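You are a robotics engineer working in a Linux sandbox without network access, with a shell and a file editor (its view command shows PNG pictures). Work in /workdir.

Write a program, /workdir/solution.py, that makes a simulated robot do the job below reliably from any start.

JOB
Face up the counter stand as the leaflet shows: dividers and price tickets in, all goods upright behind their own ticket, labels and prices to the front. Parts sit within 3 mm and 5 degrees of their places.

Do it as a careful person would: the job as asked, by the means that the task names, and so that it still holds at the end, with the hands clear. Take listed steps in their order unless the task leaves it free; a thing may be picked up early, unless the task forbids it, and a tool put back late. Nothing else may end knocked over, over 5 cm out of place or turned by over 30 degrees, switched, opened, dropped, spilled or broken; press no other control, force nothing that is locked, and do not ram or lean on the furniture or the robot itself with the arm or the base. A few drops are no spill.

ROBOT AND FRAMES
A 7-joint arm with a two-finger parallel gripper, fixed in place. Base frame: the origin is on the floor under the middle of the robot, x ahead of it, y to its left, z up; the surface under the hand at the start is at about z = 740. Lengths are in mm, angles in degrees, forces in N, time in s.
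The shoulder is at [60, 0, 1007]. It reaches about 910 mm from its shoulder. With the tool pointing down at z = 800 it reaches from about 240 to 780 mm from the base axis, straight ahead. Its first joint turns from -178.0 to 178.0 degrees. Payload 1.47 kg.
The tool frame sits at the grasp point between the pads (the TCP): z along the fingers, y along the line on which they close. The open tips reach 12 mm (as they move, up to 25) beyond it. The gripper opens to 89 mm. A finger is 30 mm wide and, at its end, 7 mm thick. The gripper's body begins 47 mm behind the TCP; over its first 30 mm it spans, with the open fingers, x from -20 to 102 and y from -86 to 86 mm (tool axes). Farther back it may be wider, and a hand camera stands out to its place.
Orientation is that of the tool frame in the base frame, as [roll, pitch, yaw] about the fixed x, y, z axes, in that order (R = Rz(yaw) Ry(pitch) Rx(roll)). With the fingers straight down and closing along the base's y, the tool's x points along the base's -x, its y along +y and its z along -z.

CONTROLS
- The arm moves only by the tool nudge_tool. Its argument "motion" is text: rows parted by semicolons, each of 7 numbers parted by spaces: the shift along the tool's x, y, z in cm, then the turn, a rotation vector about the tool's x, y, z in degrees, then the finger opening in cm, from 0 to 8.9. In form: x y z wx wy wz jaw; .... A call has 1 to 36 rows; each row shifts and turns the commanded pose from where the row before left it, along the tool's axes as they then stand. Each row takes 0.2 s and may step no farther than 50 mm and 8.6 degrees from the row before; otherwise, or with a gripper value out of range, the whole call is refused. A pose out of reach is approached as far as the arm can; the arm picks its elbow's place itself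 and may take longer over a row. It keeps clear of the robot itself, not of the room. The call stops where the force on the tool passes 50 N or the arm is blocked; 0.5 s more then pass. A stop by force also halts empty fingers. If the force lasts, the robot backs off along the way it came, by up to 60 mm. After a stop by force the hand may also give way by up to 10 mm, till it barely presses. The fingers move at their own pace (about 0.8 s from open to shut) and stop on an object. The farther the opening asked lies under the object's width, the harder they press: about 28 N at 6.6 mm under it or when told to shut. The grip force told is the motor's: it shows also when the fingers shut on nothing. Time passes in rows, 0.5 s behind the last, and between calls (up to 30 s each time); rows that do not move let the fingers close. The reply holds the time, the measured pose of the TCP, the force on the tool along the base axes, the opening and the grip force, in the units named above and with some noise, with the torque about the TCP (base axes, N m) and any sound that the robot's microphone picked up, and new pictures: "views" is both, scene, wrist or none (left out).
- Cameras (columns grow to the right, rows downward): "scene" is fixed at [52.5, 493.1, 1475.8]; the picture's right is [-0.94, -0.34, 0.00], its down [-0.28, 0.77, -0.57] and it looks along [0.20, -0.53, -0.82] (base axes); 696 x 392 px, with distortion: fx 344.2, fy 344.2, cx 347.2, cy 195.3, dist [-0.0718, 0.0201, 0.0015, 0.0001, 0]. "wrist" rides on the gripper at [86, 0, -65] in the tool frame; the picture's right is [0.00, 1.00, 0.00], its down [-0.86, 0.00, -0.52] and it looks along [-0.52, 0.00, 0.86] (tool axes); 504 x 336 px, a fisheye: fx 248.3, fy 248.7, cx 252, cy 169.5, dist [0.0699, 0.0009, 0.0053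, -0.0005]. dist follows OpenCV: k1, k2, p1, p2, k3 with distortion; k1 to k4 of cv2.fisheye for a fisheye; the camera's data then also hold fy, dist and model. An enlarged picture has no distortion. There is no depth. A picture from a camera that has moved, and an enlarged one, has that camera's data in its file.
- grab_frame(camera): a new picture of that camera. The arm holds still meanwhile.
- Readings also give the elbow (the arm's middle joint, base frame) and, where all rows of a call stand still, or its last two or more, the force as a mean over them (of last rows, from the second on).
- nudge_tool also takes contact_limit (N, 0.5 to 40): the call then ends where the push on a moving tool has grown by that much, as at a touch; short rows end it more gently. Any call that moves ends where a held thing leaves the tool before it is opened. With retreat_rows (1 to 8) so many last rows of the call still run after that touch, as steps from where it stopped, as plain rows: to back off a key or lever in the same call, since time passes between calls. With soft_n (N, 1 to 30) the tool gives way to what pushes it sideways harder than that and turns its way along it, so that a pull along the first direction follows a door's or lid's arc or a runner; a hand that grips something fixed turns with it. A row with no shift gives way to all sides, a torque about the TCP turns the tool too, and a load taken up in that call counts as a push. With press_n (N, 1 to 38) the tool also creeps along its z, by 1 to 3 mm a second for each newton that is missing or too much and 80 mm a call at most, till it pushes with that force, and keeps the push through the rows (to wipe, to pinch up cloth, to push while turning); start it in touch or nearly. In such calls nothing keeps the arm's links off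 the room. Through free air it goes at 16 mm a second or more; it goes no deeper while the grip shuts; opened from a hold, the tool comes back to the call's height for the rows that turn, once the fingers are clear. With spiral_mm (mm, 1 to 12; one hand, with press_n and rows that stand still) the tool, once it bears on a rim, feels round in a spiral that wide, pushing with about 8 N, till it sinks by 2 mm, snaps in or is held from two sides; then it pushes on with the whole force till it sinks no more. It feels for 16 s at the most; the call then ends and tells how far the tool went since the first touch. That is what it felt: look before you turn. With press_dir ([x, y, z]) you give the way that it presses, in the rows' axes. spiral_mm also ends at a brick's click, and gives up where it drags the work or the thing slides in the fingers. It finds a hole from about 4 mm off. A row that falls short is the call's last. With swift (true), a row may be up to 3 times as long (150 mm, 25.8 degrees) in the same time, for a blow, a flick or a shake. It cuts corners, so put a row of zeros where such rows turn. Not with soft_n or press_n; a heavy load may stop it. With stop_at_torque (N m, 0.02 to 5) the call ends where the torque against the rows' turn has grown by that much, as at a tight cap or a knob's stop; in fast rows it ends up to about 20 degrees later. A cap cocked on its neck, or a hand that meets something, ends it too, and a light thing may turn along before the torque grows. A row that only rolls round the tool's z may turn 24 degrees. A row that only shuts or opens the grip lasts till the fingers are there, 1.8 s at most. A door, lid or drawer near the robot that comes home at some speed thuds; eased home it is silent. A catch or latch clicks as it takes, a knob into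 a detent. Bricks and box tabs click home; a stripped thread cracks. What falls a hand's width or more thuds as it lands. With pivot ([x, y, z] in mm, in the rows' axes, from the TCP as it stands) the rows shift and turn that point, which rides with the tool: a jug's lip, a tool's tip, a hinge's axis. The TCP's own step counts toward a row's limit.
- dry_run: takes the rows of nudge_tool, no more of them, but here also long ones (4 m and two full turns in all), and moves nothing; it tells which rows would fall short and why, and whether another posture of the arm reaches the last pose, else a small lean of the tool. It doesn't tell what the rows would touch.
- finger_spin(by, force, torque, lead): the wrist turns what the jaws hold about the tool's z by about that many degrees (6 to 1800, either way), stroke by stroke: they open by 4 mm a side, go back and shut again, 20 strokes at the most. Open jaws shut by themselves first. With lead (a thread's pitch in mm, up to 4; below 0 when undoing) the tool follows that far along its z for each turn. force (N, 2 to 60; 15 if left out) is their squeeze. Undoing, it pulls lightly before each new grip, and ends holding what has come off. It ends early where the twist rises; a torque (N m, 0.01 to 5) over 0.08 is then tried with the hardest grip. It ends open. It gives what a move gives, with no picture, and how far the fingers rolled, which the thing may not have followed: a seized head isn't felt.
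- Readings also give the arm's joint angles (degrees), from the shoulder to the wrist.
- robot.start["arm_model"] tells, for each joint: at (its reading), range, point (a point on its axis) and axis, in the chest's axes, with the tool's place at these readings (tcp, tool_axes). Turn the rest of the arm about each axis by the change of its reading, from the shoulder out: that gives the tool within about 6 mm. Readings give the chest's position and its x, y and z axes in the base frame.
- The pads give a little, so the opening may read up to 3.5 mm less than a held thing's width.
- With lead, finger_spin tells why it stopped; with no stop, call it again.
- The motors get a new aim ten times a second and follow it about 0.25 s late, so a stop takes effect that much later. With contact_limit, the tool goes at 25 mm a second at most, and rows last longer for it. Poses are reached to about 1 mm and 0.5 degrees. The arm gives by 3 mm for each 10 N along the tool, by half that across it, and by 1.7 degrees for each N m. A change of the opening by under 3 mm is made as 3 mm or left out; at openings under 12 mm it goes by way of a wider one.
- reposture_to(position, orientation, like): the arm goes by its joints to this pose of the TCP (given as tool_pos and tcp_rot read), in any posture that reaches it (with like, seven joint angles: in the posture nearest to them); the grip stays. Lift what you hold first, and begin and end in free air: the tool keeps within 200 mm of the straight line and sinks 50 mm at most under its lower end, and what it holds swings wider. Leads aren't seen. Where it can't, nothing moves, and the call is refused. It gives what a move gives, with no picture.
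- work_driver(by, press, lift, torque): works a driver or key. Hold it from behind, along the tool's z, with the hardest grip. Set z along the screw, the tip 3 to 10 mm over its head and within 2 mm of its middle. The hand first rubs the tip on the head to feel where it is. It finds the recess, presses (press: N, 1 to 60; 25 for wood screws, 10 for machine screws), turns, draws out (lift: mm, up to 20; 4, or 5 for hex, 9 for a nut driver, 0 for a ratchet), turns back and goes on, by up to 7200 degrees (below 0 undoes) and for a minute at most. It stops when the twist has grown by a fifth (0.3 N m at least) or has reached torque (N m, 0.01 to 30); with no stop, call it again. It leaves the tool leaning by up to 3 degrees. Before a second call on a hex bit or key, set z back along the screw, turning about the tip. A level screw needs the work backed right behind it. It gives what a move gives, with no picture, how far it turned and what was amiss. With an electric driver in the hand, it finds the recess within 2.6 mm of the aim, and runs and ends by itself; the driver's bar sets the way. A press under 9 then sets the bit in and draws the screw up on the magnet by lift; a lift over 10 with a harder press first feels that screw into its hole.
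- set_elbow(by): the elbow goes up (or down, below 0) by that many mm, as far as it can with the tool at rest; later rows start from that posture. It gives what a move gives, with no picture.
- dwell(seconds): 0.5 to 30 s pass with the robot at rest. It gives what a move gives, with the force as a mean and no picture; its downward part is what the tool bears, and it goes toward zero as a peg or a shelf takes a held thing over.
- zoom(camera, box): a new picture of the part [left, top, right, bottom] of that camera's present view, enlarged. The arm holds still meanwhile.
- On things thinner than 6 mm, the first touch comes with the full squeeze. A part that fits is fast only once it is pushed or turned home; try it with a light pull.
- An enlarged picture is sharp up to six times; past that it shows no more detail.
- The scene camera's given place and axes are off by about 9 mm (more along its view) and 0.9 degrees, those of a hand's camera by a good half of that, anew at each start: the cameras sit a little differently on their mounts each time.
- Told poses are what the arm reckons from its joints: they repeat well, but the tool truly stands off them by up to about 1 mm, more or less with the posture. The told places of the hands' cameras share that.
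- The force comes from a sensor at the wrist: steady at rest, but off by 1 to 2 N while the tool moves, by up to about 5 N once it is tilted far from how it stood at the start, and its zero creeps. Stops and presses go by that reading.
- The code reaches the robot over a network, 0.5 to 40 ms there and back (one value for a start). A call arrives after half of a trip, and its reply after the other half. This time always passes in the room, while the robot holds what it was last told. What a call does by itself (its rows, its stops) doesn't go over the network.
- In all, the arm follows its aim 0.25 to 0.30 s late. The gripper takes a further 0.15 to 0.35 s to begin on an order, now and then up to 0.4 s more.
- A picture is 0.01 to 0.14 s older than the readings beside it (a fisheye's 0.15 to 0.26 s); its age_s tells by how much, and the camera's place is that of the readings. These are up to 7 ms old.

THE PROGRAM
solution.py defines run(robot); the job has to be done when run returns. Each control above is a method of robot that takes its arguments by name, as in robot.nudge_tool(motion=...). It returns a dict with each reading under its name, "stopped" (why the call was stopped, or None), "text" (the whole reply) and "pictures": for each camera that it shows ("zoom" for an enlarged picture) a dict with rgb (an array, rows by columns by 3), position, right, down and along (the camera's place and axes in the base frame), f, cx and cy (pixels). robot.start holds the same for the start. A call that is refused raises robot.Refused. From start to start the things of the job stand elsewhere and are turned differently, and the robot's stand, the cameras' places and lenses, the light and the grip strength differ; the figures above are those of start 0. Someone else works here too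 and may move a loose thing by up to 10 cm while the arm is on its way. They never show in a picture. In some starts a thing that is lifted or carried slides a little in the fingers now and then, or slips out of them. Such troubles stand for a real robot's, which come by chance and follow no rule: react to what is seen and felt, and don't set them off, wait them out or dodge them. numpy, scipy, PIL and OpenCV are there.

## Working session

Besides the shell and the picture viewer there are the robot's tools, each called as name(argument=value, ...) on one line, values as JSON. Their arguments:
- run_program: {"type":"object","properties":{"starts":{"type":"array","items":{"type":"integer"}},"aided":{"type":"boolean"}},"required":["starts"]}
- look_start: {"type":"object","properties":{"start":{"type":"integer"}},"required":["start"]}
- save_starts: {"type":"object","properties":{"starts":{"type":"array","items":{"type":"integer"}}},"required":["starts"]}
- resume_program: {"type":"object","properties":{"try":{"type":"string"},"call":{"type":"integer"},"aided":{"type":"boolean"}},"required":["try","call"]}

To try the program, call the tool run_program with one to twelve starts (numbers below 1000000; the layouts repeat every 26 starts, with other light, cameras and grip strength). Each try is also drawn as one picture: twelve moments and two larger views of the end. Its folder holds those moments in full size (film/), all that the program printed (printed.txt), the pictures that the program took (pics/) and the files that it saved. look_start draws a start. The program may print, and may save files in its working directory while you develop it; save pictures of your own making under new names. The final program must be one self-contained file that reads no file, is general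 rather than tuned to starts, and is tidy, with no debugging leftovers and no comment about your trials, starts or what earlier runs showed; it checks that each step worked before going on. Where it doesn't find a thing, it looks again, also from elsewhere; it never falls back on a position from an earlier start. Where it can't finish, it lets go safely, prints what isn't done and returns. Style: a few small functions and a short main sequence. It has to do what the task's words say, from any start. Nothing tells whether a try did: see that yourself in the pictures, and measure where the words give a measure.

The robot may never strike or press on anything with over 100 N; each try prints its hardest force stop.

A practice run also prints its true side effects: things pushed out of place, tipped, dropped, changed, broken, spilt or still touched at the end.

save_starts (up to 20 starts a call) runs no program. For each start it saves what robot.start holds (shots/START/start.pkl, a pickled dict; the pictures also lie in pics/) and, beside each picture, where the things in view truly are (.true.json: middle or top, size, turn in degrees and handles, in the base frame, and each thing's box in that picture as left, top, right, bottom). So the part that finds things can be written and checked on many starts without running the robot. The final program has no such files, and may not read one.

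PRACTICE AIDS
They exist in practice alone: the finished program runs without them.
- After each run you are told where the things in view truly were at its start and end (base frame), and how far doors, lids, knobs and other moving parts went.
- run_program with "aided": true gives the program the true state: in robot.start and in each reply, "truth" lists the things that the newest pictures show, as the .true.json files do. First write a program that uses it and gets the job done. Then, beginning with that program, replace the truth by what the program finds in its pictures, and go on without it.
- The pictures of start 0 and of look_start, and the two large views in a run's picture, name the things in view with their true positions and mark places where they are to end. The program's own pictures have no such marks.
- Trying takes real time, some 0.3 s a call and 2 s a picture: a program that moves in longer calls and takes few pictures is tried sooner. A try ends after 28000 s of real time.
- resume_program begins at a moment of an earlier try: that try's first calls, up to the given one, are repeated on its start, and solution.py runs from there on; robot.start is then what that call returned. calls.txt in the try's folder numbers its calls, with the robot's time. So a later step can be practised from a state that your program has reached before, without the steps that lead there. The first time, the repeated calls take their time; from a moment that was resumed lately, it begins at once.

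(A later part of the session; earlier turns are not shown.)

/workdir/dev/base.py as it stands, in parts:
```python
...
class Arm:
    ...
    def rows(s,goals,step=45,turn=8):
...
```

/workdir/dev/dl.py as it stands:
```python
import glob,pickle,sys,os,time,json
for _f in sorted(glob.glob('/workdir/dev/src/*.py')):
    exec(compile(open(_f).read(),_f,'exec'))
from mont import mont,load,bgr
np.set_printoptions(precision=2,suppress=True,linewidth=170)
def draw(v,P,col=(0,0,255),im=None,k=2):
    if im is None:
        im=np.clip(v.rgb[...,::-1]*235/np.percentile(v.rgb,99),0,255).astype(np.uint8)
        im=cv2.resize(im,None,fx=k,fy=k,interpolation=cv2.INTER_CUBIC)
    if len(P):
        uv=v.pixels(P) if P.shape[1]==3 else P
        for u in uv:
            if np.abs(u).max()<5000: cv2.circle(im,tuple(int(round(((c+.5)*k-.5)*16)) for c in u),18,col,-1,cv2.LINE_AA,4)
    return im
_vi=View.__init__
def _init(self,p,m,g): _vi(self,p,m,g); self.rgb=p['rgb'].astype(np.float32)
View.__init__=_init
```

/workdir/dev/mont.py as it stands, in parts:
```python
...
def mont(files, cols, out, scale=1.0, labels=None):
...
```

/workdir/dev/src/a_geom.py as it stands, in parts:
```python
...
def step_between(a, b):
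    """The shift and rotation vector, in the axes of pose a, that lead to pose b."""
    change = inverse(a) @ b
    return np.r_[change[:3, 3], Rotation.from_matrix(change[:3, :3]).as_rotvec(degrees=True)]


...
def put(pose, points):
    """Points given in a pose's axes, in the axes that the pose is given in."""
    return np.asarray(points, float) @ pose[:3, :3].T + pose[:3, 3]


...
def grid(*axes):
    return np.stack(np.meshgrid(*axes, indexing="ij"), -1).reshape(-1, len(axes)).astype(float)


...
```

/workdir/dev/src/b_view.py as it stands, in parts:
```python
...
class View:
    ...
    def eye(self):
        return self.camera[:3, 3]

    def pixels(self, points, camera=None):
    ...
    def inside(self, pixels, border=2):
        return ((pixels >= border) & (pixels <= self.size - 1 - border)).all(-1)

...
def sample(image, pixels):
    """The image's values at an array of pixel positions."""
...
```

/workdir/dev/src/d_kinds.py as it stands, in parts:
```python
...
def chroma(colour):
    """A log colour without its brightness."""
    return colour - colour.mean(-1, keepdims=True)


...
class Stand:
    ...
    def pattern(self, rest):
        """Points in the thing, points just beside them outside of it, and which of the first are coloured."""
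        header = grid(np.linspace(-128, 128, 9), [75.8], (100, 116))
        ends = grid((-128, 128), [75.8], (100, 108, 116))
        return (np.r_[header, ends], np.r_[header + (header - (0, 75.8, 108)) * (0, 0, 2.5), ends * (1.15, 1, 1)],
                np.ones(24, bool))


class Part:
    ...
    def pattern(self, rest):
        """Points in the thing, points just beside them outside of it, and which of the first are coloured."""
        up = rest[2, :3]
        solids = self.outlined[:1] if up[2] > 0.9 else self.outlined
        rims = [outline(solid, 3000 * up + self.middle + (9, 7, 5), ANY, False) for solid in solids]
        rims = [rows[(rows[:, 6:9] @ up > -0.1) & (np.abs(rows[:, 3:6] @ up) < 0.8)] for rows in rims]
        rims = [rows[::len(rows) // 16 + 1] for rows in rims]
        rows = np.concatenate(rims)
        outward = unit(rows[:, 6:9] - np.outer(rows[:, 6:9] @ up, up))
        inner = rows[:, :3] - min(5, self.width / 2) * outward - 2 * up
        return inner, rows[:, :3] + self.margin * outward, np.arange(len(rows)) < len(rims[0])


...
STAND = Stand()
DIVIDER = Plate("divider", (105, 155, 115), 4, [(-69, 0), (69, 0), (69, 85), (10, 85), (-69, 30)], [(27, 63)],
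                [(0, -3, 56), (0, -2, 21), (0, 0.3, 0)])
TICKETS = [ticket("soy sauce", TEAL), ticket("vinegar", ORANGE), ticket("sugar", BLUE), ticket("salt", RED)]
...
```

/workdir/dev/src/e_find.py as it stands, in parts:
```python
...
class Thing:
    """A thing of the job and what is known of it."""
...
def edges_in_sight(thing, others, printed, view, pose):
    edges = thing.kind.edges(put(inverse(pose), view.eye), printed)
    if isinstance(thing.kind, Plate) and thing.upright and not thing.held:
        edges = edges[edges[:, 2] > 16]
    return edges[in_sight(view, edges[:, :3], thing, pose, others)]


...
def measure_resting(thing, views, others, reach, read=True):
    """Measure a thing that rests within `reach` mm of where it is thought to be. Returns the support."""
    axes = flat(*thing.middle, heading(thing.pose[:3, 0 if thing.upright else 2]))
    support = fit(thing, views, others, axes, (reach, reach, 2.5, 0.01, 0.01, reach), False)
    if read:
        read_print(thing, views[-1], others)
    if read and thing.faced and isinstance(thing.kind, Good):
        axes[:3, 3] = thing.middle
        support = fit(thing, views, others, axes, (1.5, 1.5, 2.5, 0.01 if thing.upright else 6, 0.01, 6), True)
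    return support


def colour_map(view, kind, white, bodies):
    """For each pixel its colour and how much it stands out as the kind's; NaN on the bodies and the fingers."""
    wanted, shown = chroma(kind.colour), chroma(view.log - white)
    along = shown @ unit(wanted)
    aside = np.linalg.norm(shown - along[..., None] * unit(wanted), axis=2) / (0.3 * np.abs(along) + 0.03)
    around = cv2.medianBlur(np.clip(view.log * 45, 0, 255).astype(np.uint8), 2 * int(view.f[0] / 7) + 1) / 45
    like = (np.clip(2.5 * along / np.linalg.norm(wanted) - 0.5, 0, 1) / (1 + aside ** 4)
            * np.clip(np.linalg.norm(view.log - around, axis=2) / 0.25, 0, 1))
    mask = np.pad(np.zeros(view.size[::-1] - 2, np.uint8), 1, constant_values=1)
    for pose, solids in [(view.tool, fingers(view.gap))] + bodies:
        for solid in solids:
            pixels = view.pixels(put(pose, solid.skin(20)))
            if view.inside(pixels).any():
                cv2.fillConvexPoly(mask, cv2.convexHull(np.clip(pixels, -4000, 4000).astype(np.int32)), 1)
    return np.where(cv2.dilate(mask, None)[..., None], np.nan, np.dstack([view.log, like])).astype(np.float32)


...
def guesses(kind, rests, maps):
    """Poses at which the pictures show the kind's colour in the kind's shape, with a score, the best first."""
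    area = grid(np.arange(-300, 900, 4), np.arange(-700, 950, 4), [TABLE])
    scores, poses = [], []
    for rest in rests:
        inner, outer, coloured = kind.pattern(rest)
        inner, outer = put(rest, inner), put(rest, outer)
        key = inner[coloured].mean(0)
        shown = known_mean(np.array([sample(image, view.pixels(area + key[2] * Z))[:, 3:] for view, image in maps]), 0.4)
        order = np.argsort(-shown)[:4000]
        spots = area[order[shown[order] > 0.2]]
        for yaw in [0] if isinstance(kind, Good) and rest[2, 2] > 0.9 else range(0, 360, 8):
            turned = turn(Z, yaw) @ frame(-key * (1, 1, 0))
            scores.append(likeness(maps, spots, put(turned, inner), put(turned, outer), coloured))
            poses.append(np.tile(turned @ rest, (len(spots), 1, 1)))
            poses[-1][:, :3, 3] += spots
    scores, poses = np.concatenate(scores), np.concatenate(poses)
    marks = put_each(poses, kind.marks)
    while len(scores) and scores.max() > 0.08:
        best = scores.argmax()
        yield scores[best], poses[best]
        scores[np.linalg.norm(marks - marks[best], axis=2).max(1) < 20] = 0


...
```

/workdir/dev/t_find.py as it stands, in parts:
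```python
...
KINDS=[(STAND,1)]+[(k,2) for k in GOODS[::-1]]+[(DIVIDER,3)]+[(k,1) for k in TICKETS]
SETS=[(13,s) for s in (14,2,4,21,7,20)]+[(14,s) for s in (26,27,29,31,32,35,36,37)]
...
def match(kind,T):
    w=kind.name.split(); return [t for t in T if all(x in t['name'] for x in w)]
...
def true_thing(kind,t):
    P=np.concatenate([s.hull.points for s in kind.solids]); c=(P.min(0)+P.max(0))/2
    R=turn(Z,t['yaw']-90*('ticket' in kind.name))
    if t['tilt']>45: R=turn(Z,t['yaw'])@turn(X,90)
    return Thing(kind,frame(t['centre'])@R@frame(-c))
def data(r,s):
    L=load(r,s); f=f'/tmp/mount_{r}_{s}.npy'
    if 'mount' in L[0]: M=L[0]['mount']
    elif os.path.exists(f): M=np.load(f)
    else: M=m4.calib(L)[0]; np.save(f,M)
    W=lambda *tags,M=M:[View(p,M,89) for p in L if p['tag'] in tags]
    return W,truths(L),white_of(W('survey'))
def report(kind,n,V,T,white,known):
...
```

View /workdir/dev/a.png

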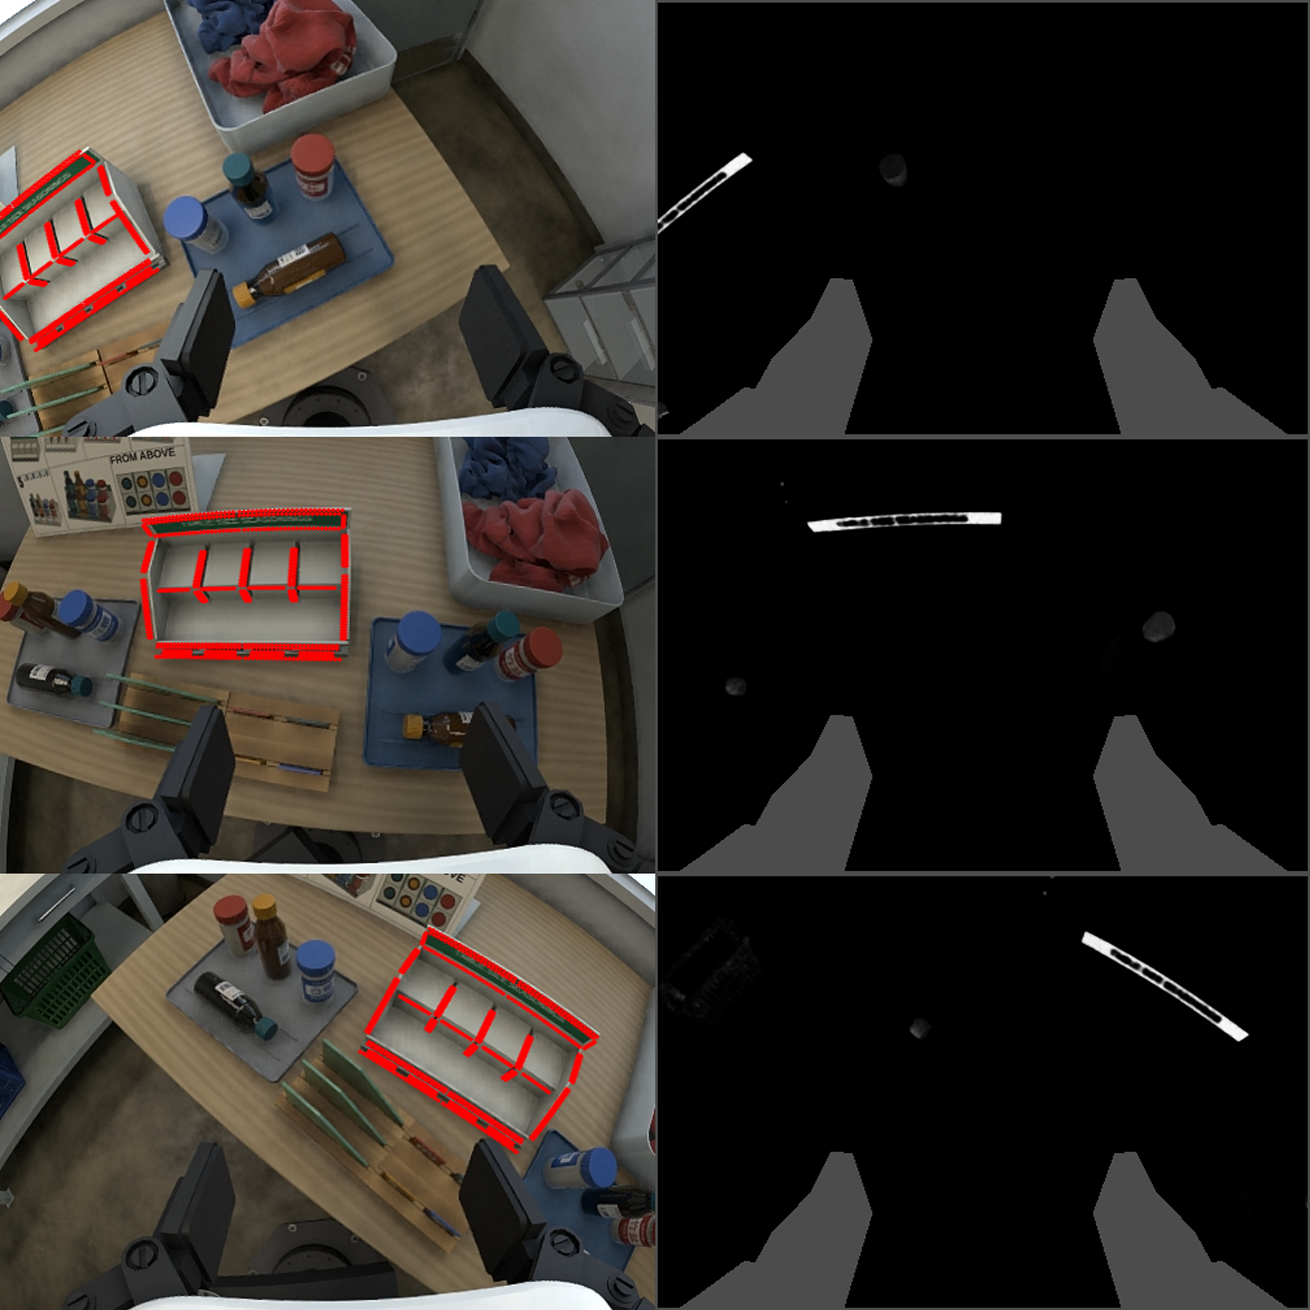

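```bash
cd /workdir/dev; cat > v1.py <<'E'
from t_find import *
ims=[]
for r,s in ((14,29),(13,14),(14,32)):
  W,T,white=data(r,s); S=true_thing(STAND,match(STAND,T)[0])
  for v in W('close')[:3]:
    P=np.concatenate([put(true_thing(DIVIDER,t).pose,DIVIDER.pattern(np.eye(4))[0]) for t in match(DIVIDER,T)])
    ims+=[draw(v,P,k=1), np.dstack([np.nan_to_num(colour_map(v,DIVIDER,white,[S.body])[...,3],nan=.3)*255]*3).astype(np.uint8)]
mont(ims,6,'a.png',0.62)
for r,s in SETS:
  W,T,white=data(r,s); c=[]
  for v in W('close','cal'):
    for t in match(DIVIDER,T):
        P=put(true_thing(DIVIDER,t).pose,grid([0],(20,40,60),(70,78))); u=v.pixels(P); c.append(chroma(sample(v.log,u)-white)[v.inside(u)])
  c=np.concatenate(c); print(s,np.percentile(c,[25,50,75],axis=0).ravel(),chroma(DIVIDER.colour))
E
python v1.py
```

```text
14 [-0.22  0.1   0.01 -0.16  0.12  0.04 -0.06  0.14  0.09] [-0.16  0.23 -0.07]
2 [-0.21  0.13 -0.03 -0.19  0.14  0.05 -0.09  0.15  0.07] [-0.16  0.23 -0.07]
4 [-0.27  0.11  0.05 -0.2   0.13  0.09 -0.14  0.15  0.13] [-0.16  0.23 -0.07]
21 [-0.23  0.11 -0.   -0.15  0.13  0.04 -0.07  0.14  0.1 ] [-0.16  0.23 -0.07]
7 [-0.25  0.09  0.02 -0.17  0.14  0.1  -0.1   0.14  0.12] [-0.16  0.23 -0.07]
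20 [-0.24  0.12 -0.05 -0.18  0.14  0.06 -0.07  0.15  0.1 ] [-0.16  0.23 -0.07]
26 [-0.23  0.1  -0.01 -0.14  0.13  0.05 -0.04  0.14  0.09] [-0.16  0.23 -0.07]
27 [-0.25  0.12 -0.01 -0.19  0.14  0.05 -0.1   0.15  0.1 ] [-0.16  0.23 -0.07]
29 [-0.16  0.11 -0.04 -0.12  0.14  0.01 -0.03  0.15  0.05] [-0.16  0.23 -0.07]
31 [-0.21  0.11  0.01 -0.16  0.14  0.04 -0.05  0.15  0.06] [-0.16  0.23 -0.07]
32 [-0.19  0.07  0.02 -0.13  0.1   0.08 -0.09  0.14  0.1 ] [-0.16  0.23 -0.07]
35 [-0.19  0.09  0.01 -0.16  0.13  0.04 -0.07  0.14  0.06] [-0.16  0.23 -0.07]
36 [-0.24  0.12  0.02 -0.2   0.13  0.07 -0.13  0.14  0.1 ] [-0.16  0.23 -0.07]
37 [-0.25  0.13  0.01 -0.2   0.14  0.07 -0.12  0.15  0.1 ] [-0.16  0.23 -0.07]
```

View /workdir/dev/a.png

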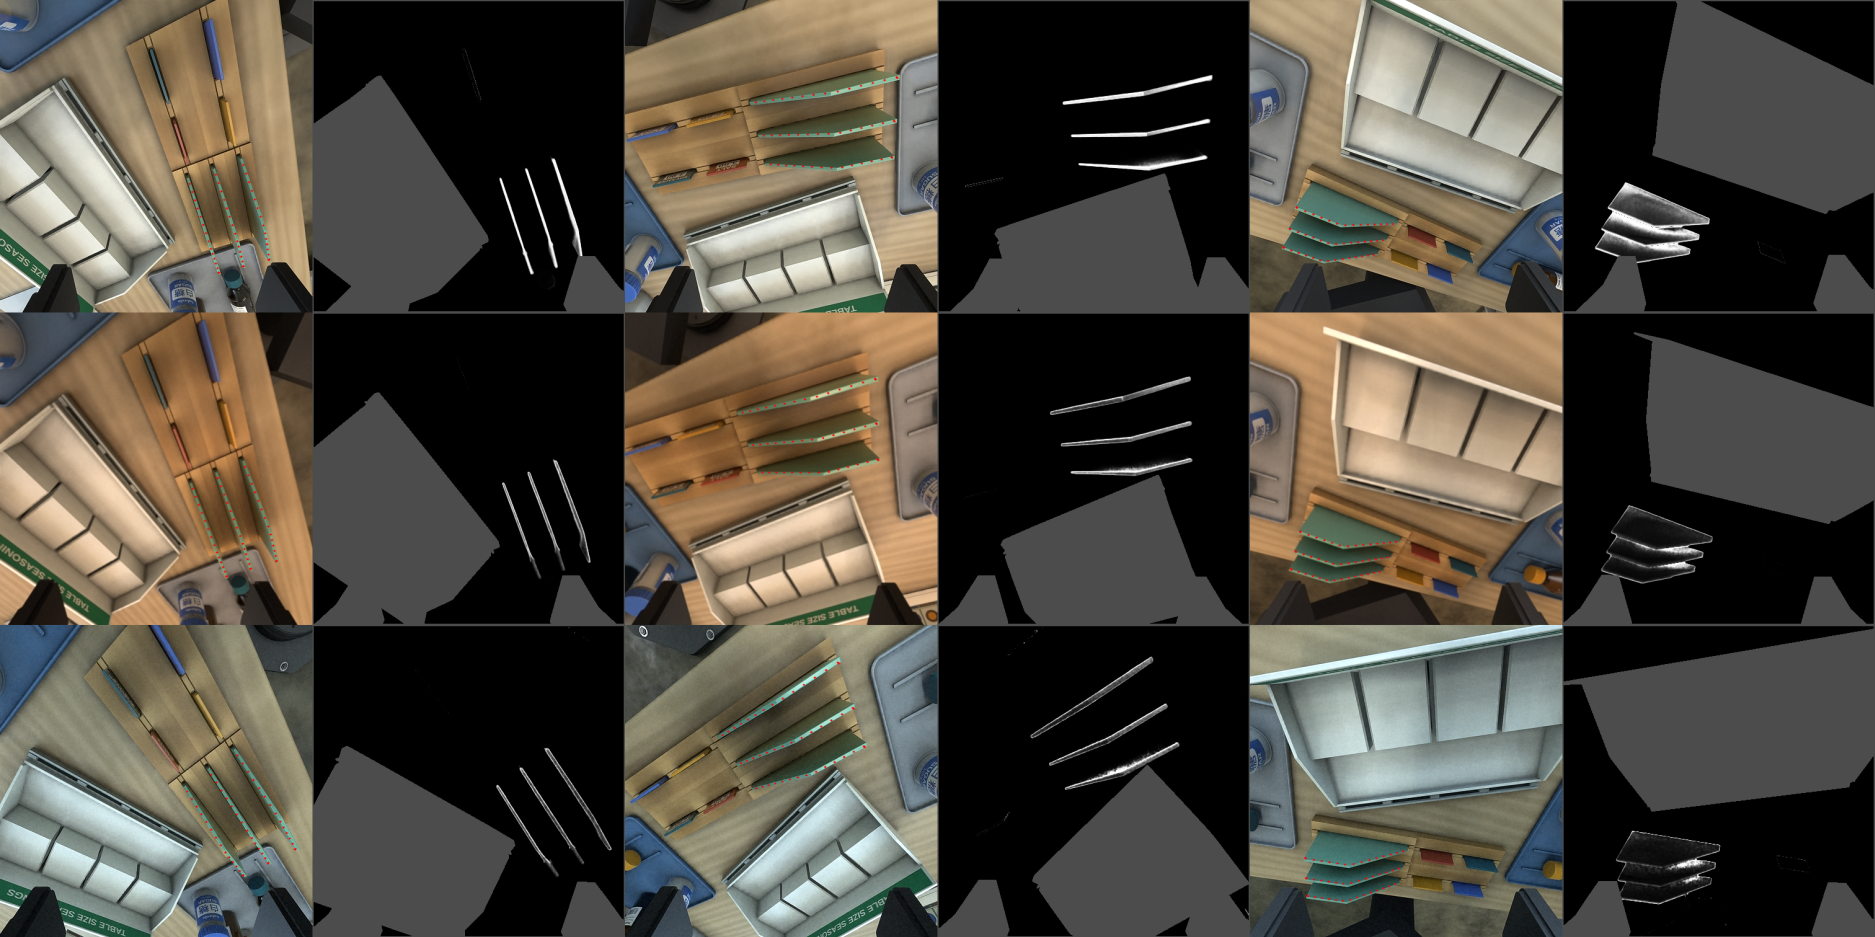

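```bash
cd /workdir/dev; python - <<'E'
p='/workdir/dev/src/e_find.py'; s=open(p).read()
s=s.replace('''    mask = np.pad(''','''    if isinstance(kind, Plate):
        like = ndimage.maximum_filter(like, 2 * round(view.f[0] / 250) + 1)
    mask = np.pad(''')
s=s.replace("else range(0, 360, 8):","else range(0, 360, 4):")
s=s.replace("(reach, reach, 2.5, 0.01, 0.01, reach)","(reach, reach, reach / 3, 0.01, 0.01, min(reach, 8))")
open(p,'w').write(s)
p='/workdir/dev/src/d_kinds.py'; s=open(p).read()
s=s.replace('(105, 155, 115)','(110, 152, 129)')
s=s.replace("inner = rows[:, :3] - min(5, self.width / 2) * outward - 2 * up","inner = rows[:, :3] - min(5, self.width / 2) * outward - up")
open(p,'w').write(s)
E
cat > t2.py <<'E'
from t_find import *
for r,s in SETS:
    W,T,white=data(r,s); print(s,end=' ')
    known=[true_thing(STAND,match(STAND,T)[0])]
    report(DIVIDER,3,W('close','survey'),T,white,known)
E
python t2.py
```

```text
14 divider      1+1s  78/57[0:1] 72/49[1:1] 67/72[2:2] 58/42[1:1] 54/45[0:1] 54/15 54/6 53/7 53/24 52/26[0:5] 50/44[2:1] 50/14[1:13] 49/15[1:5] 49/13
2 divider      2+2s  72/70[0:2] 68/61[1:4] 59/64[2:3] 55/68[0:2] 53/35[1:11] 50/24 49/24 47/25 46/22 46/29[2:8] 45/43[1:4] 43/26 43/70[2:4] 42/27[2:12]
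4 divider      3+1s  79/71[0:1] 72/68[1:1] 69/75[2:1] 59/67[0:1] 57/23 56/32 54/75[2:1] 53/12 53/18[1:5] 52/27 52/23 52/33[1:1] 51/9[0:14] 49/28
21 divider      3+2s  85/68[0:4] 76/55[1:3] 71/67[2:2] 63/46[0:2] 61/24[1:9] 60/21 57/34 56/29[2:10] 55/25[1:10] 55/24[2:10] 55/24 52/37[0:12] 52/32 51/33
7 divider      2+1s  79/60[0:3] 76/41[1:2] 73/61[2:2] 61/30[0:7] 61/22 60/35 60/28 58/16 58/19[1:9] 57/46 56/40 56/20 55/33[0:9] 54/15
20 divider      3+1s  82/61[0:3] 77/67[1:3] 75/83[2:3] 65/27[0:7] 62/19[1:7] 61/21 58/32 55/26 55/25[2:6] 54/16 52/35 51/19[1:8] 51/20[0:9] 51/21
26 divider      4+1s  81/72[0:3] 74/86[2:2] 73/59[1:2] 59/71 56/36[0:4] 56/54 54/19[2:6] 52/77 50/52 50/20[1:20] 50/17 49/28[0:18] 49/36 49/47
27 divider      2+1s  75/57[0:1] 72/36[1:1] 67/81[2:2] 62/19 61/25 59/52 56/21 54/9 54/10 54/13 54/54[0:1] 52/18[1:6] 50/24 50/13[1:9]
29 divider      1+1s  59/68[0:1] 56/73[1:1] 50/88[2:1] 50/62 48/55 48/21[1:3] 47/25 46/47[0:1] 46/21 44/22 44/57 44/23 41/88[2:1] 40/22
31 divider      1+1s  84/62[0:2] 78/64[1:1] 69/82[2:2] 67/62[0:2] 63/53 62/58 59/16 59/59 59/18[1:14] 58/11[1:18] 56/22 56/53[2:2] 55/16 55/27
32 divider      3+1s  83/79[1:2] 81/73[0:2] 80/83[2:2] 63/74[0:1] 62/35 61/21 59/29[2:5] 58/33[1:9] 58/24 58/77 58/30[1:5] 58/40 58/28 57/70
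35 divider      3+1s  85/62[0:5] 80/51[1:2] 75/77[2:3] 64/25[2:10] 64/24 64/56 63/21[1:15] 63/47[0:4] 62/27 61/55 60/78 58/36 57/27[2:10] 57/30
36 divider      2+1s  83/71[0:3] 78/66[1:1] 68/69[2:2] 64/17 63/19 61/44 61/25[0:18] 60/18 60/15 60/46 60/19[1:8] 58/31 58/29[0:12] 58/23
37 divider      2+1s  83/75[0:0] 78/72[1:0] 74/82[2:1] 66/30[0:5] 65/24 64/21 62/26[0:15] 62/52 62/16 61/16 61/77 60/26[1:2] 60/61[2:1] 59/16
```

```bash
cd /workdir/dev; cat > v1.py <<'E'
from t_find import *
ims=[]
for r,s in ((14,35),(13,21),(13,20),(14,27)):
  W,T,white=data(r,s); S=true_thing(STAND,match(STAND,T)[0]); D=[true_thing(DIVIDER,t) for t in match(DIVIDER,T)]
  for d in D:
    for tags in (('close',),('close','survey'),('cal',)):
      th=Thing(DIVIDER,d.pose); sup=measure_resting(th,W(*tags),[S.body]+[o.body for o in D if o is not d],6,read=False); print(s,step_between(d.pose,th.pose)[[0,1,2,5]],round(sup,2),end=' | ')
    print()
  if s in (35,20):
   for v in W('close')[:3]:
    P=np.concatenate([put(d.pose,edges_in_sight(d,[S.body]+[o.body for o in D if o is not d],False,v,d.pose)[:,:3]) for d in D])
    im=draw(v,P,k=3); u=(v.pixels(P).mean(0)*3).astype(int); x,y=np.clip(u-320,0,1512-640); ims.append(im[y:y+640,x:x+640])
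mont(ims,3,'a.png',1)
E
python v1.py
```

```text
35 [-0.13  0.57  0.74 -0.54] 0.84 | 35 [ 0.23 -0.08  2.32 -0.6 ] 0.73 | 35 [-0.42  0.32 -0.39 -0.32] 0.85 | 
35 [-0.36 -0.1   0.72 -0.67] 0.81 | 35 [-0.26 -1.74  1.76 -0.81] 0.52 | 35 [ 0.04 -0.29  0.28 -0.47] 0.8 | 
35 [-0.79 -1.07  0.23 -0.94] 0.85 | 35 [-0.77 -1.47  1.3  -1.01] 0.8 | 35 [-0.32 -0.68  1.04 -0.85] 0.73 | 
21 [-0.3   0.32  0.15 -0.39] 0.68 | 21 [-0.23 -1.68  3.66 -0.76] 0.66 | 21 [-0.    0.55 -0.03  0.14] 1.0 | 
21 [ 0.29 -0.33 -0.56 -0.53] 0.88 | 21 [ 0.39 -1.63  1.94 -0.7 ] 0.58 | 21 [-2.36  0.32 -0.96  2.49] 0.5 | 
21 [-0.26 -0.57 -0.01 -0.6 ] 0.71 | 21 [ 0.14 -1.78 -0.63 -0.73] 0.65 | 21 [ 0.11  0.16 -0.38 -0.31] 0.87 | 
20 [ 1.12 -0.66  1.95 -0.25] 0.61 | 20 [ 1.77  0.54 -2.11 -0.22] 0.75 | 20 [ 2.72 -0.65  0.39  0.47] 0.9 | 
20 [ 1.44  0.23 -2.1  -0.39] 0.76 | 20 [ 1.64  0.51 -2.32 -0.49] 0.71 | 20 [-0.04 -0.16 -3.44  0.55] 0.83 | 
20 [ 1.21 -0.7  -2.04 -0.42] 0.86 | 20 [ 1.4  -0.6  -2.27 -0.53] 0.83 | 20 [ 0.53 -0.86  1.94 -0.21] 0.55 | 
27 [ 0.07 -0.4  -0.93 -0.66] 0.67 | 27 [-0.02 -0.5  -1.26 -0.74] 0.74 | 27 [ 1.2  -0.4   0.62 -0.12] 0.98 | 
27 [-0.17 -0.38 -0.72 -0.75] 0.49 | 27 [-0.26  0.13 -0.59 -0.81] 0.43 | 27 [-1.33 -0.3  -2.35  0.24] 0.83 | 
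27 [-0.08 -1.12 -1.68 -0.94] 0.79 | 27 [-0.12 -1.04 -2.13 -1.15] 0.8 | 27 [-0.48 -0.29 -1.11 -0.36] 0.84 | 
```

View /workdir/dev/a.png

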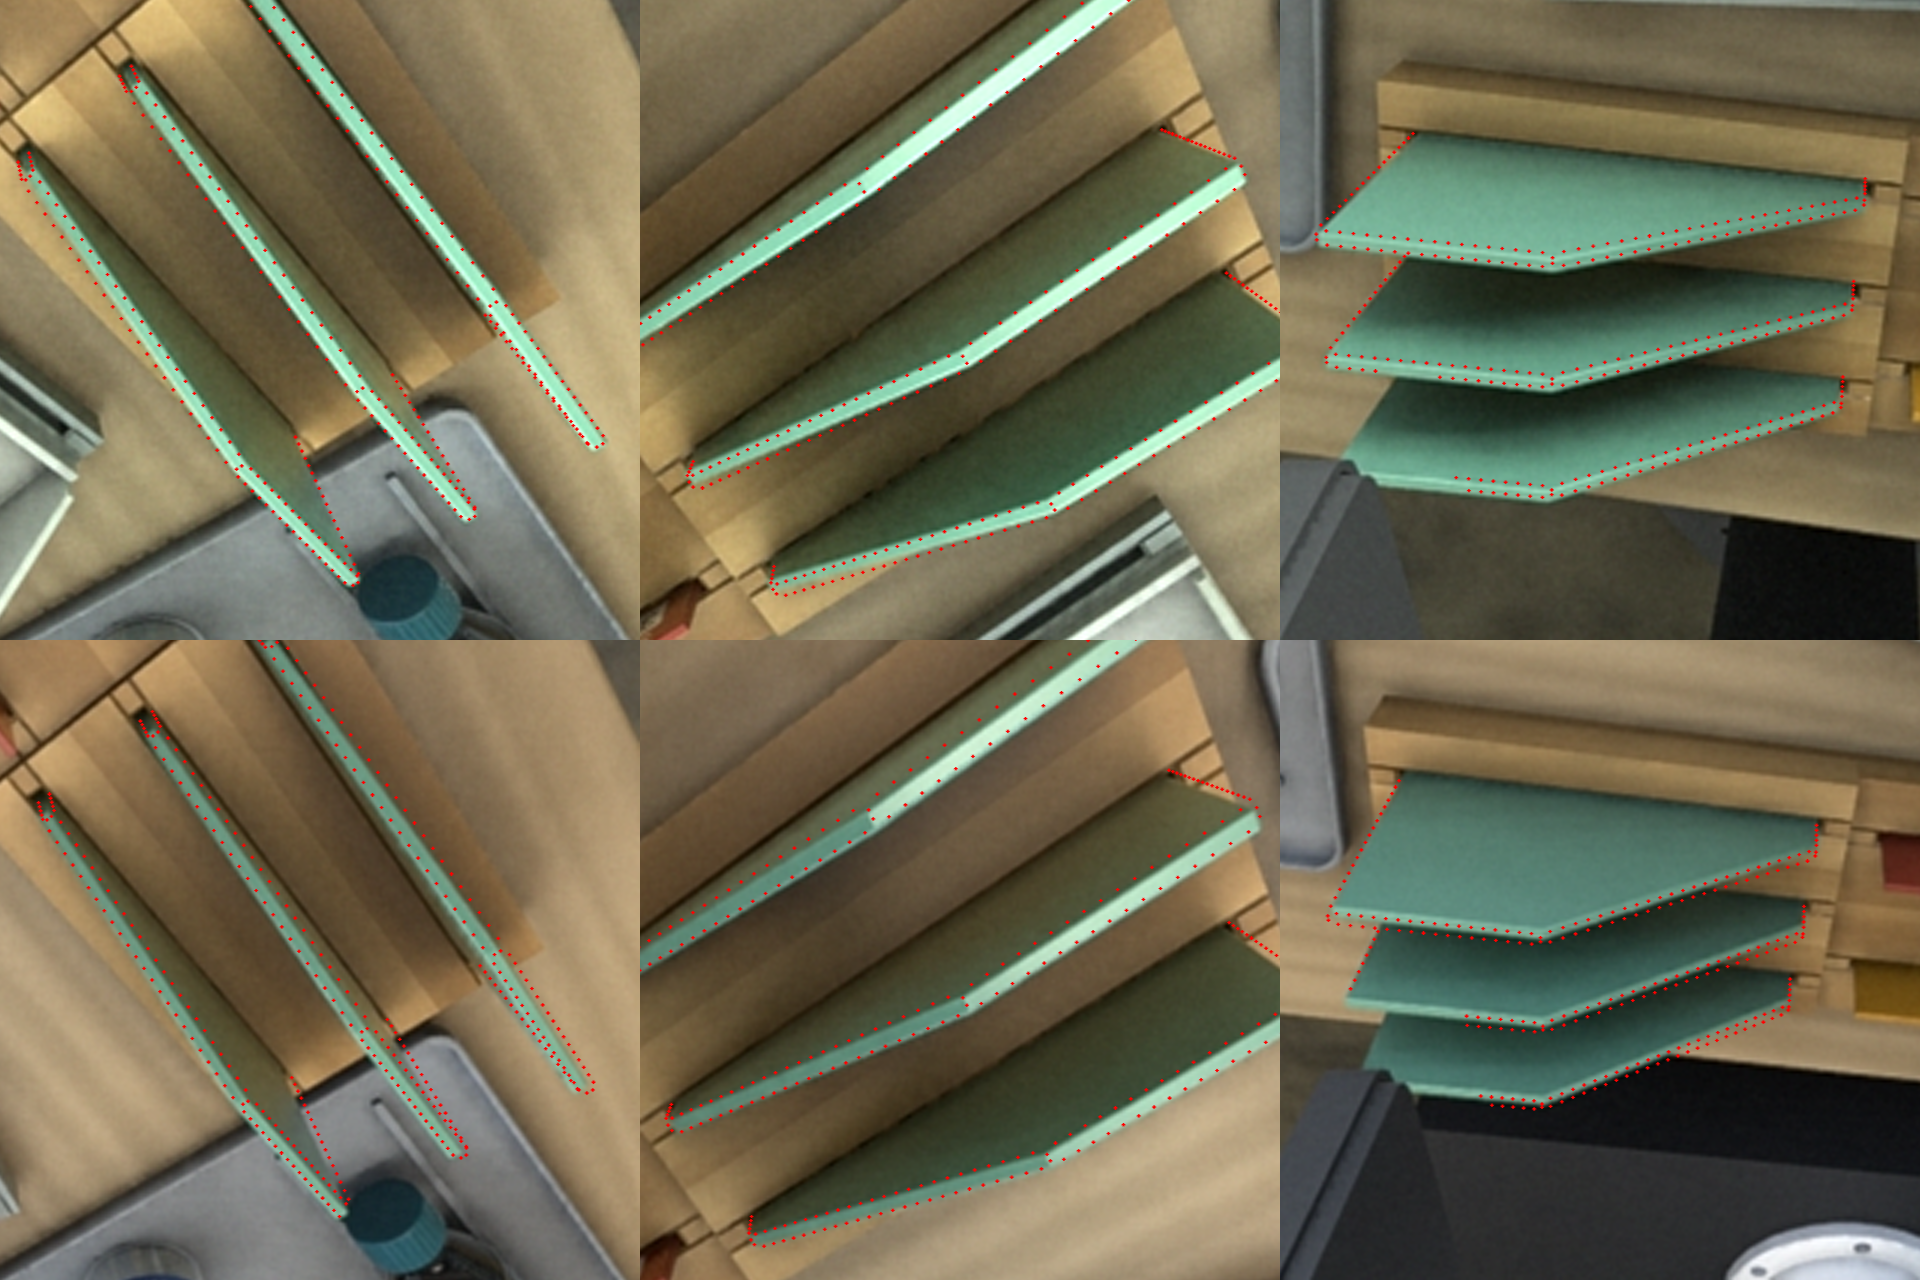

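```bash
cd /workdir/dev; cat > t2.py <<'E'
from t_find import *
for r,s in SETS[int(sys.argv[1])::2]:
    W,T,white=data(r,s); print('--',s)
    known=[true_thing(STAND,match(STAND,T)[0])]
    for kind,n in KINDS[1:5]: report(kind,n,W('survey','close'),T,white,known)
    known+=[true_thing(DIVIDER,t) for t in match(DIVIDER,T)]
    for kind in TICKETS: report(kind,1,W('close','cal'),T,white,known)
E
export OMP_NUM_THREADS=1; python t2.py 0 > o1.txt & python t2.py 1 > o2.txt; wait; cat o1.txt o2.txt | cut -c1-110
```

```text
-- 14
salt jar     0+1s  63/84[1:3] 52/67[0:12] 45/45 39/30 37/63[0:13] 37/37 37/26 36/33 36/44 36/27 36/33
sugar jar    0+1s  74/70[0:2] 73/78[1:3] 39/64 35/31[1:19] 35/77[1:3] 32/61 31/57 29/49 28/31[0:15] 27/45 26/4
vinegar bott 5+1s  78/89L[1:2] 63/63[0:5] 63/71L[1:12] 57/53L 55/54L 53/41L 52/58L 51/46L 50/45L 49/46L 48/29L
soy sauce bo 1+2s  61/58[1:4] 60/47L[0:2] 51/60L[0:18] 42/56L 41/52L 40/49L 40/60L[0:16] 39/24L 38/50L 37/38L 
soy sauce ti 0+1s  49/51[0:2] 45/56[0:2] 33/24[0:11] 31/24[0:9] 31/34 27/26[0:16] 25/25[0:6] 25/29[0:6]
vinegar tick 2+1s  74/85[0:1] 70/48 66/16 63/32 63/49 59/28 58/86[0:1] 54/41
sugar ticket 2+1s  85/51[0:1] 68/39 65/52[0:1] 64/33 64/33 64/33 62/31 61/33
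salt ticket  1+1s  77/58[0:1] 66/66[0:1] 65/17 62/16 58/47 57/28 51/38 51/53
-- 4
salt jar     0+1s  76/85[1:4] 46/49 37/36 36/78[0:3] 36/49 36/42 35/40 34/46 33/21 33/59 31/34
sugar jar    0+1s  72/82[0:3] 64/77[1:5] 39/46 38/39 36/34 36/48 36/68 35/61 34/33 33/38 33/30[1:18]
vinegar bott 3+1s  71/75L[1:4] 56/74L 54/63L 49/57L 49/69L[1:12] 48/46L 47/30L 47/45[0:12] 43/46L 43/43L 41/46
soy sauce bo 1+2s  68/70L[0:1] 62/64[1:2] 53/72L 45/61L 43/54L 43/61L 43/53L 42/55L 42/48L 40/49[1:9] 40/60L
soy sauce ti 1+1s  67/79[0:1] 60/79[0:1] 45/28[0:15] 44/55 41/25[0:11] 40/34 32/55 31/26
vinegar tick 1+1s  79/91[0:1] 61/43 57/89[0:1] 55/63 54/44 52/63 51/69 50/49[0:5]
sugar ticket 2+1s  90/93[0:1] 76/50 75/60 72/36 69/25 68/93[0:1] 66/42 64/49
salt ticket  1+1s  81/70[0:1] 70/36 68/42 66/70[0:1] 65/39 65/37 62/60 62/62
-- 7
salt jar     0+1s  61/68[0:8] 60/86[1:3] 40/44 37/43 36/32 35/32 35/37 35/28 31/39 31/28 31/30
sugar jar    0+1s  74/76[0:2] 73/72[1:2] 37/47 36/36[1:14] 36/63 35/61 33/51 33/62 31/30 31/51 30/48
vinegar bott 4+2s  76/80L[1:1] 64/57[0:5] 57/64L 55/51L 52/51L 51/63L 50/49L 49/46L 48/51L 48/49L 47/44L
soy sauce bo 1+2s  68/64L[0:5] 62/46[1:3] 53/58L[0:15] 47/52L 45/50L 44/53L 43/65L[0:14] 43/49L 42/62L 42/40L 
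soy sauce ti 1+1s  55/59[0:3] 48/57[0:3] 40/0 35/34[0:15] 35/18[0:5] 34/18[0:15] 33/33[0:15] 30/36
vinegar tick 1+1s  76/82[0:3] 63/71 63/56 58/78[0:2] 54/46 53/0 51/46 47/44
sugar ticket 2+1s  81/68[0:2] 66/26 64/45 64/67[0:2] 64/57 63/38 58/37 53/19
salt ticket  1+1s  79/73[0:2] 66/73[0:2] 64/62 64/41 56/55 55/57 55/57 55/44
-- 26
salt jar     0+1s  71/86[1:4] 50/79[0:4] 43/53 41/42 36/52 35/53 35/47 35/60 34/41 33/40 32/48
sugar jar    0+1s  75/71[0:4] 64/83[1:3] 41/54 41/54 40/57 38/92 37/59 36/62 36/87 36/47[1:12] 35/51
vinegar bott 5+1s  65/81L[1:4] 57/72L[1:16] 52/80L[1:4] 52/72[0:4] 49/67L 45/60L 45/46L[1:18] 44/47L 42/80L 41
soy sauce bo 1+2s  73/67[1:2] 65/53L[0:5] 50/63L[0:14] 43/49L 43/65L[0:12] 42/61L 42/55L 41/55L 40/59L 40/60L 
soy sauce ti 1+1s  59/68[0:3] 55/69[0:2] 38/46 36/49 34/49 33/34[0:14] 33/32[0:14] 26/40
vinegar tick 1+1s  73/87[0:2] 57/49 55/44 55/87[0:2] 52/51 52/53 48/38[0:15] 45/73
sugar ticket 2+1s  88/93[0:2] 69/42 68/91[0:2] 68/41 60/48 60/50 58/52 57/29
salt ticket  1+1s  77/84[0:1] 69/84[0:1] 64/38 61/51 47/50 47/27 46/34 45/54
-- 29
salt jar     0+1s  67/89[1:3] 49/76[0:7] 46/37 42/37 39/45 38/43 36/27 36/29 35/19 34/43 33/52
sugar jar    0+1s  73/86[1:3] 73/75[0:3] 37/51 33/52 33/34[1:12] 30/46 30/58 29/46 29/51 29/41 28/27
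vinegar bott 8+1s  74/94L[1:4] 62/72[0:5] 55/66L 54/63[0:5] 50/46L 45/57L 45/61L 44/30L[1:18] 43/56L 42/56L[1:
soy sauce bo 1+2s  58/69[1:4] 53/67L[0:0] 44/65L[0:20] 37/64L 35/58L 34/68L[0:8] 33/50L 32/35L 32/36L 32/61L 3
soy sauce ti 1+1s  48/66[0:2] 45/70[0:2] 30/34[0:14] 29/30[0:15] 27/60 25/60 22/26 21/11
vinegar tick 3+1s  66/90[0:2] 64/75 63/48 54/70 53/38 52/74 52/91[0:2] 52/42
sugar ticket 1+1s  83/86[0:1] 71/28 65/84[0:1] 57/43 54/27 54/44 54/44 52/17[0:7]
salt ticket  1+1s  85/83[0:1] 74/83[0:1] 65/65 64/43 64/48 64/39 62/38 59/43
-- 32
salt jar     0+1s  58/74[0:4] 54/89[1:3] 41/30 40/38 39/41 37/46 37/28 36/37 36/45 34/45 33/42
sugar jar    0+1s  70/82[1:2] 67/80[0:2] 38/26 37/54 35/62 34/38 32/39 31/65 31/65 31/61 30/45
vinegar bott 4+2s  75/74L[1:3] 62/66L 55/47[0:5] 54/70L[1:2] 53/75[0:5] 53/65L 52/61L 50/48L 50/56L 49/55L 47/
soy sauce bo 3+2s  67/75L[0:5] 56/68L 52/61[1:1] 45/54L 45/55L 45/59L 42/71L[0:19] 42/62L 41/46[1:7] 40/46L 40
soy sauce ti 1+1s  67/79[0:0] 58/79[0:0] 44/35[0:14] 43/41 40/34[0:18] 40/32 37/41 35/31[0:13]
vinegar tick 1+1s  75/94[0:2] 60/46 60/0 59/93[0:2] 56/0 56/0 51/42 47/39
sugar ticket 2+1s  85/62[0:1] 67/62[0:1] 66/39 65/67 62/42 62/36 57/67 57/13
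salt ticket  1+1s  80/94[0:1] 70/95[0:1] 69/50 65/36 63/53 57/33 55/31 54/33
-- 36
salt jar     0+1s  65/78[0:7] 62/86[1:4] 41/44 41/29 40/31 40/45 38/31 36/40 34/41 33/37 33/48
sugar jar    0+1s  75/80[0:2] 71/79[1:3] 37/42 35/53[1:5] 32/43 32/45 31/47 31/46 30/48[1:13] 30/49 29/43
vinegar bott 4+2s  76/82L[1:3] 62/72L[1:8] 59/59[0:6] 54/57L 51/18[0:10] 51/66L 50/60L 49/56L 49/55L 49/54L 48
soy sauce bo 1+2s  65/62L[0:2] 59/52[1:2] 52/64L[0:11] 43/47L 42/63L[0:13] 42/58L 41/41L 41/58L 40/61L 40/52L 
soy sauce ti 1+1s  49/63[0:2] 46/61[0:2] 30/36[0:11] 29/28[0:17] 27/30 25/32 22/0 22/62
vinegar tick 1+1s  77/73[0:3] 59/75[0:2] 58/50 55/57 52/45 52/41 51/64 47/32[0:17]
sugar ticket 2+1s  87/63[0:2] 71/65[0:1] 68/40 66/33 60/39 59/41 58/32 56/0
salt ticket  1+1s  78/87[0:1] 68/88[0:1] 64/41 59/37 56/71 55/74 54/39 53/35
-- 2
salt jar     0+1s  53/89[0:20] 53/95[1:2] 40/59 40/47[0:19] 38/44 36/33 34/27 32/31 31/52 31/36 31/61
sugar jar    0+1s  71/80[1:2] 70/68[0:4] 29/29[0:18] 29/55[1:6] 28/30[1:20] 28/53 27/49 26/45 26/39 25/44 25/3
vinegar bott 6+1s  75/81L[1:1] 62/73L 53/59L 52/68L 51/56L 50/60[0:5] 49/61L[1:11] 49/61L 49/34 48/64L 48/60L
soy sauce bo 1+1s  57/52[1:0] 50/74L[0:4] 43/64L[0:14] 37/30[1:15] 35/56L 34/51L 34/55L[0:18] 33/52L 33/54L 31
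soy sauce ti 1+1s  51/41[0:2] 44/62[0:3] 39/16[0:15] 36/16[0:18] 33/39[0:19] 30/18[0:8] 29/28[0:5] 28/40[0:19]
vinegar tick 2+1s  67/73[0:2] 59/51 56/77[0:2] 56/54 56/54 56/65 56/48 50/63
sugar ticket 1+1s  80/63[0:1] 67/61[0:1] 64/27 63/71 62/46 61/55 60/9 59/70
salt ticket  1+1s  81/93[0:2] 68/91[0:2] 59/27 59/35 56/49 55/64 54/36 52/60
-- 21
salt jar     0+1s  55/89[1:4] 54/96 44/93 43/34 41/57 38/56 36/45 34/40 34/48 34/44 33/40
sugar jar    0+1s  67/67[1:4] 66/73[0:3] 37/36 32/46 31/44 31/63 30/51[1:14] 27/42 27/39 27/45[1:13] 26/39
vinegar bott 4+1s  73/60L[1:4] 60/78L[1:3] 60/63L 54/61[0:7] 51/41 50/54L[1:20] 50/69L 50/61L 49/63L 49/57L 48
soy sauce bo 1+2s  62/57L[0:3] 58/53[1:5] 52/63L 42/54L 42/52L 42/51 42/48L 41/56L 40/63L 40/44L 39/58L
soy sauce ti 1+1s  64/78[0:2] 59/76[0:2] 39/32[0:12] 38/33[0:11] 32/42 31/39 29/37 28/52
vinegar tick 1+1s  74/70[0:2] 61/70[0:2] 57/55 56/68 52/37 52/73 46/49 46/51
sugar ticket 2+1s  85/74[0:1] 69/74[0:1] 63/53 59/48 59/44 58/52[0:18] 57/44 53/55
salt ticket  1+1s  81/82[0:1] 75/77[0:1] 65/34 62/47 61/50 60/25 59/43 58/38
-- 20
salt jar     0+1s  64/72[0:4] 57/79[1:4] 45/54 39/30 38/52 35/32 32/34 31/31 30/29 30/44 29/36
sugar jar    0+1s  78/84[0:3] 62/80[1:4] 40/61 37/44 37/49 36/42 34/31[0:11] 34/51[1:8] 33/43 33/33 32/48
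vinegar bott 4+1s  76/85L[1:4] 60/74[0:5] 55/46L 55/72L[1:10] 50/55L 48/42L 48/46L 47/47L 46/46L 45/47L 45/61L
soy sauce bo 1+2s  66/65[1:8] 65/59L[0:2] 50/67L[0:8] 45/57L 44/59L[0:11] 43/47L 43/43L 42/21[1:11] 41/47L 41/
soy sauce ti 1+1s  53/52[0:3] 49/53[0:3] 35/28[0:15] 35/51 34/33[0:17] 32/51 27/0 27/24
vinegar tick 1+1s  72/73[0:3] 58/40 56/42 56/78[0:3] 54/46 48/51 48/53 45/36
sugar ticket 2+1s  88/69[0:3] 71/68[0:3] 65/37 58/26 56/54 56/48 55/34 55/0
salt ticket  1+1s  76/90[0:3] 65/49 65/44 62/75 61/55 61/90[0:3] 61/50 60/31
-- 27
salt jar     0+1s  66/90[1:3] 57/66[0:12] 43/53 40/49 39/46 37/35 36/47 35/38 35/43 33/43 32/35
sugar jar    0+1s  73/63[1:4] 73/80[0:3] 37/37 34/59 34/40 33/51 33/37[1:15] 33/53 32/54 32/44 31/47
vinegar bott 4+1s  75/89L[1:3] 66/65[0:5] 60/70L[1:10] 52/51L 51/29 49/48L 48/59L 45/62L 45/58L 43/57L 42/40L
soy sauce bo 1+1s  64/57[1:2] 63/57L[0:2] 53/61L[0:20] 45/70L 43/59L[0:13] 42/49L 42/57L 41/50L 41/50L 40/58L 
soy sauce ti 1+1s  54/55[0:2] 49/52[0:2] 31/42 29/31[0:20] 28/40 28/31[0:19] 28/52 27/41
vinegar tick 1+1s  71/86[0:1] 56/41 56/55 54/85[0:1] 54/49 52/59 50/65 49/34
sugar ticket 2+1s  85/61[0:1] 71/66 70/56 68/61[0:1] 64/44 60/0 58/17 56/82
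salt ticket  1+1s  75/74[0:1] 62/74[0:1] 57/61 55/67 53/33 48/19 47/43 47/39
-- 31
salt jar     0+1s  62/90[1:3] 54/74[0:17] 43/35 40/40 40/34 36/19 36/31 36/32 36/47 33/15 32/36
sugar jar    0+1s  75/75[1:3] 70/73[0:2] 43/44 36/45 34/41 34/38[1:7] 34/53 32/31[1:20] 32/43 32/44 31/50
vinegar bott 3+1s  71/74L[1:2] 55/61L 54/55[0:4] 53/53[0:14] 50/47L 45/48L 44/46L 41/41L 40/39L 40/46L 40/44L
soy sauce bo 1+2s  66/65L[0:1] 58/57[1:5] 52/59L[0:16] 46/55L 43/57L 43/59L 42/59L 42/50L 41/38L 40/57L[0:16] 
soy sauce ti 0+1s  56/52[0:2] 53/44[0:2] 31/42 31/32[0:14] 30/33[0:14] 30/41 25/28[0:7] 23/22
vinegar tick 1+1s  76/90[0:1] 63/45 63/38 59/91[0:1] 54/44 53/36 46/29 45/34
sugar ticket 2+1s  88/76[0:2] 74/41 67/75[0:2] 67/42 64/59 64/40 64/50 59/28
salt ticket  1+1s  78/86[0:1] 72/87[0:1] 57/50 57/58 51/40 50/46 47/46 47/34
-- 35
salt jar     0+1s  62/87[1:3] 53/74[0:5] 48/75[0:5] 45/42 44/45 41/45 39/43 38/38 37/37 36/42 32/30
sugar jar    0+1s  65/74[1:4] 64/80[0:2] 38/65 34/48 31/56 30/56 29/48 29/49 28/66[1:5] 28/30 28/33
vinegar bott 5+1s  71/72L[1:2] 64/64L[1:11] 55/54L 52/20[0:16] 51/59L[1:2] 51/58L 49/59L 47/59L[1:7] 47/73[0:6
soy sauce bo 2+2s  59/55L[0:11] 51/58L[0:12] 47/58[1:6] 46/53L 44/48L 42/50L 41/57L 41/45L 40/51L 39/51L 39/33
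soy sauce ti 1+1s  68/70[0:2] 64/69[0:2] 38/29[0:9] 38/22[0:10] 38/40 37/39 35/41 33/32
vinegar tick 2+1s  76/80[0:4] 67/74[0:4] 60/40 59/52 58/61 53/43[0:20] 52/41 49/26
sugar ticket 2+1s  90/84[0:2] 76/80[0:2] 64/39 64/44 61/35 57/47 55/26 54/80
salt ticket  1+1s  84/72[0:1] 75/72[0:2] 63/32 61/47 61/17 57/43 53/34 52/33
-- 37
salt jar     0+1s  66/66[0:7] 65/93[1:3] 39/38 38/32 38/35 38/27 37/42 35/26 34/46 33/40 33/56
sugar jar    0+1s  74/80[0:2] 72/82[1:3] 38/56[1:4] 35/43 34/58 34/54 32/43[0:16] 31/45 31/60 30/56 30/40[1:18
vinegar bott 5+1s  78/74L[1:1] 62/67L 56/51L 56/73[0:5] 52/50L 52/58L 51/43L 51/43L 50/58L 49/52L 49/43
soy sauce bo 2+2s  66/69L[0:2] 62/64[1:2] 50/69L[0:14] 43/63L 42/48L 42/57L[0:16] 41/68L 40/55L 38/52L 37/47L 
soy sauce ti 1+1s  60/66[0:2] 56/68[0:2] 35/31 34/24[0:16] 32/0 30/16[0:15] 29/25[0:17] 26/54
vinegar tick 2+1s  75/84[0:2] 61/59 60/39 59/53 59/60 59/81 58/52 57/85[0:2]
sugar ticket 2+1s  84/72[0:2] 68/75[0:2] 64/30 64/42 64/38 63/50 62/24 61/0
salt ticket  1+1s  78/77[0:1] 72/42 70/40 66/77[0:1] 54/39 51/31 51/46 51/27
```

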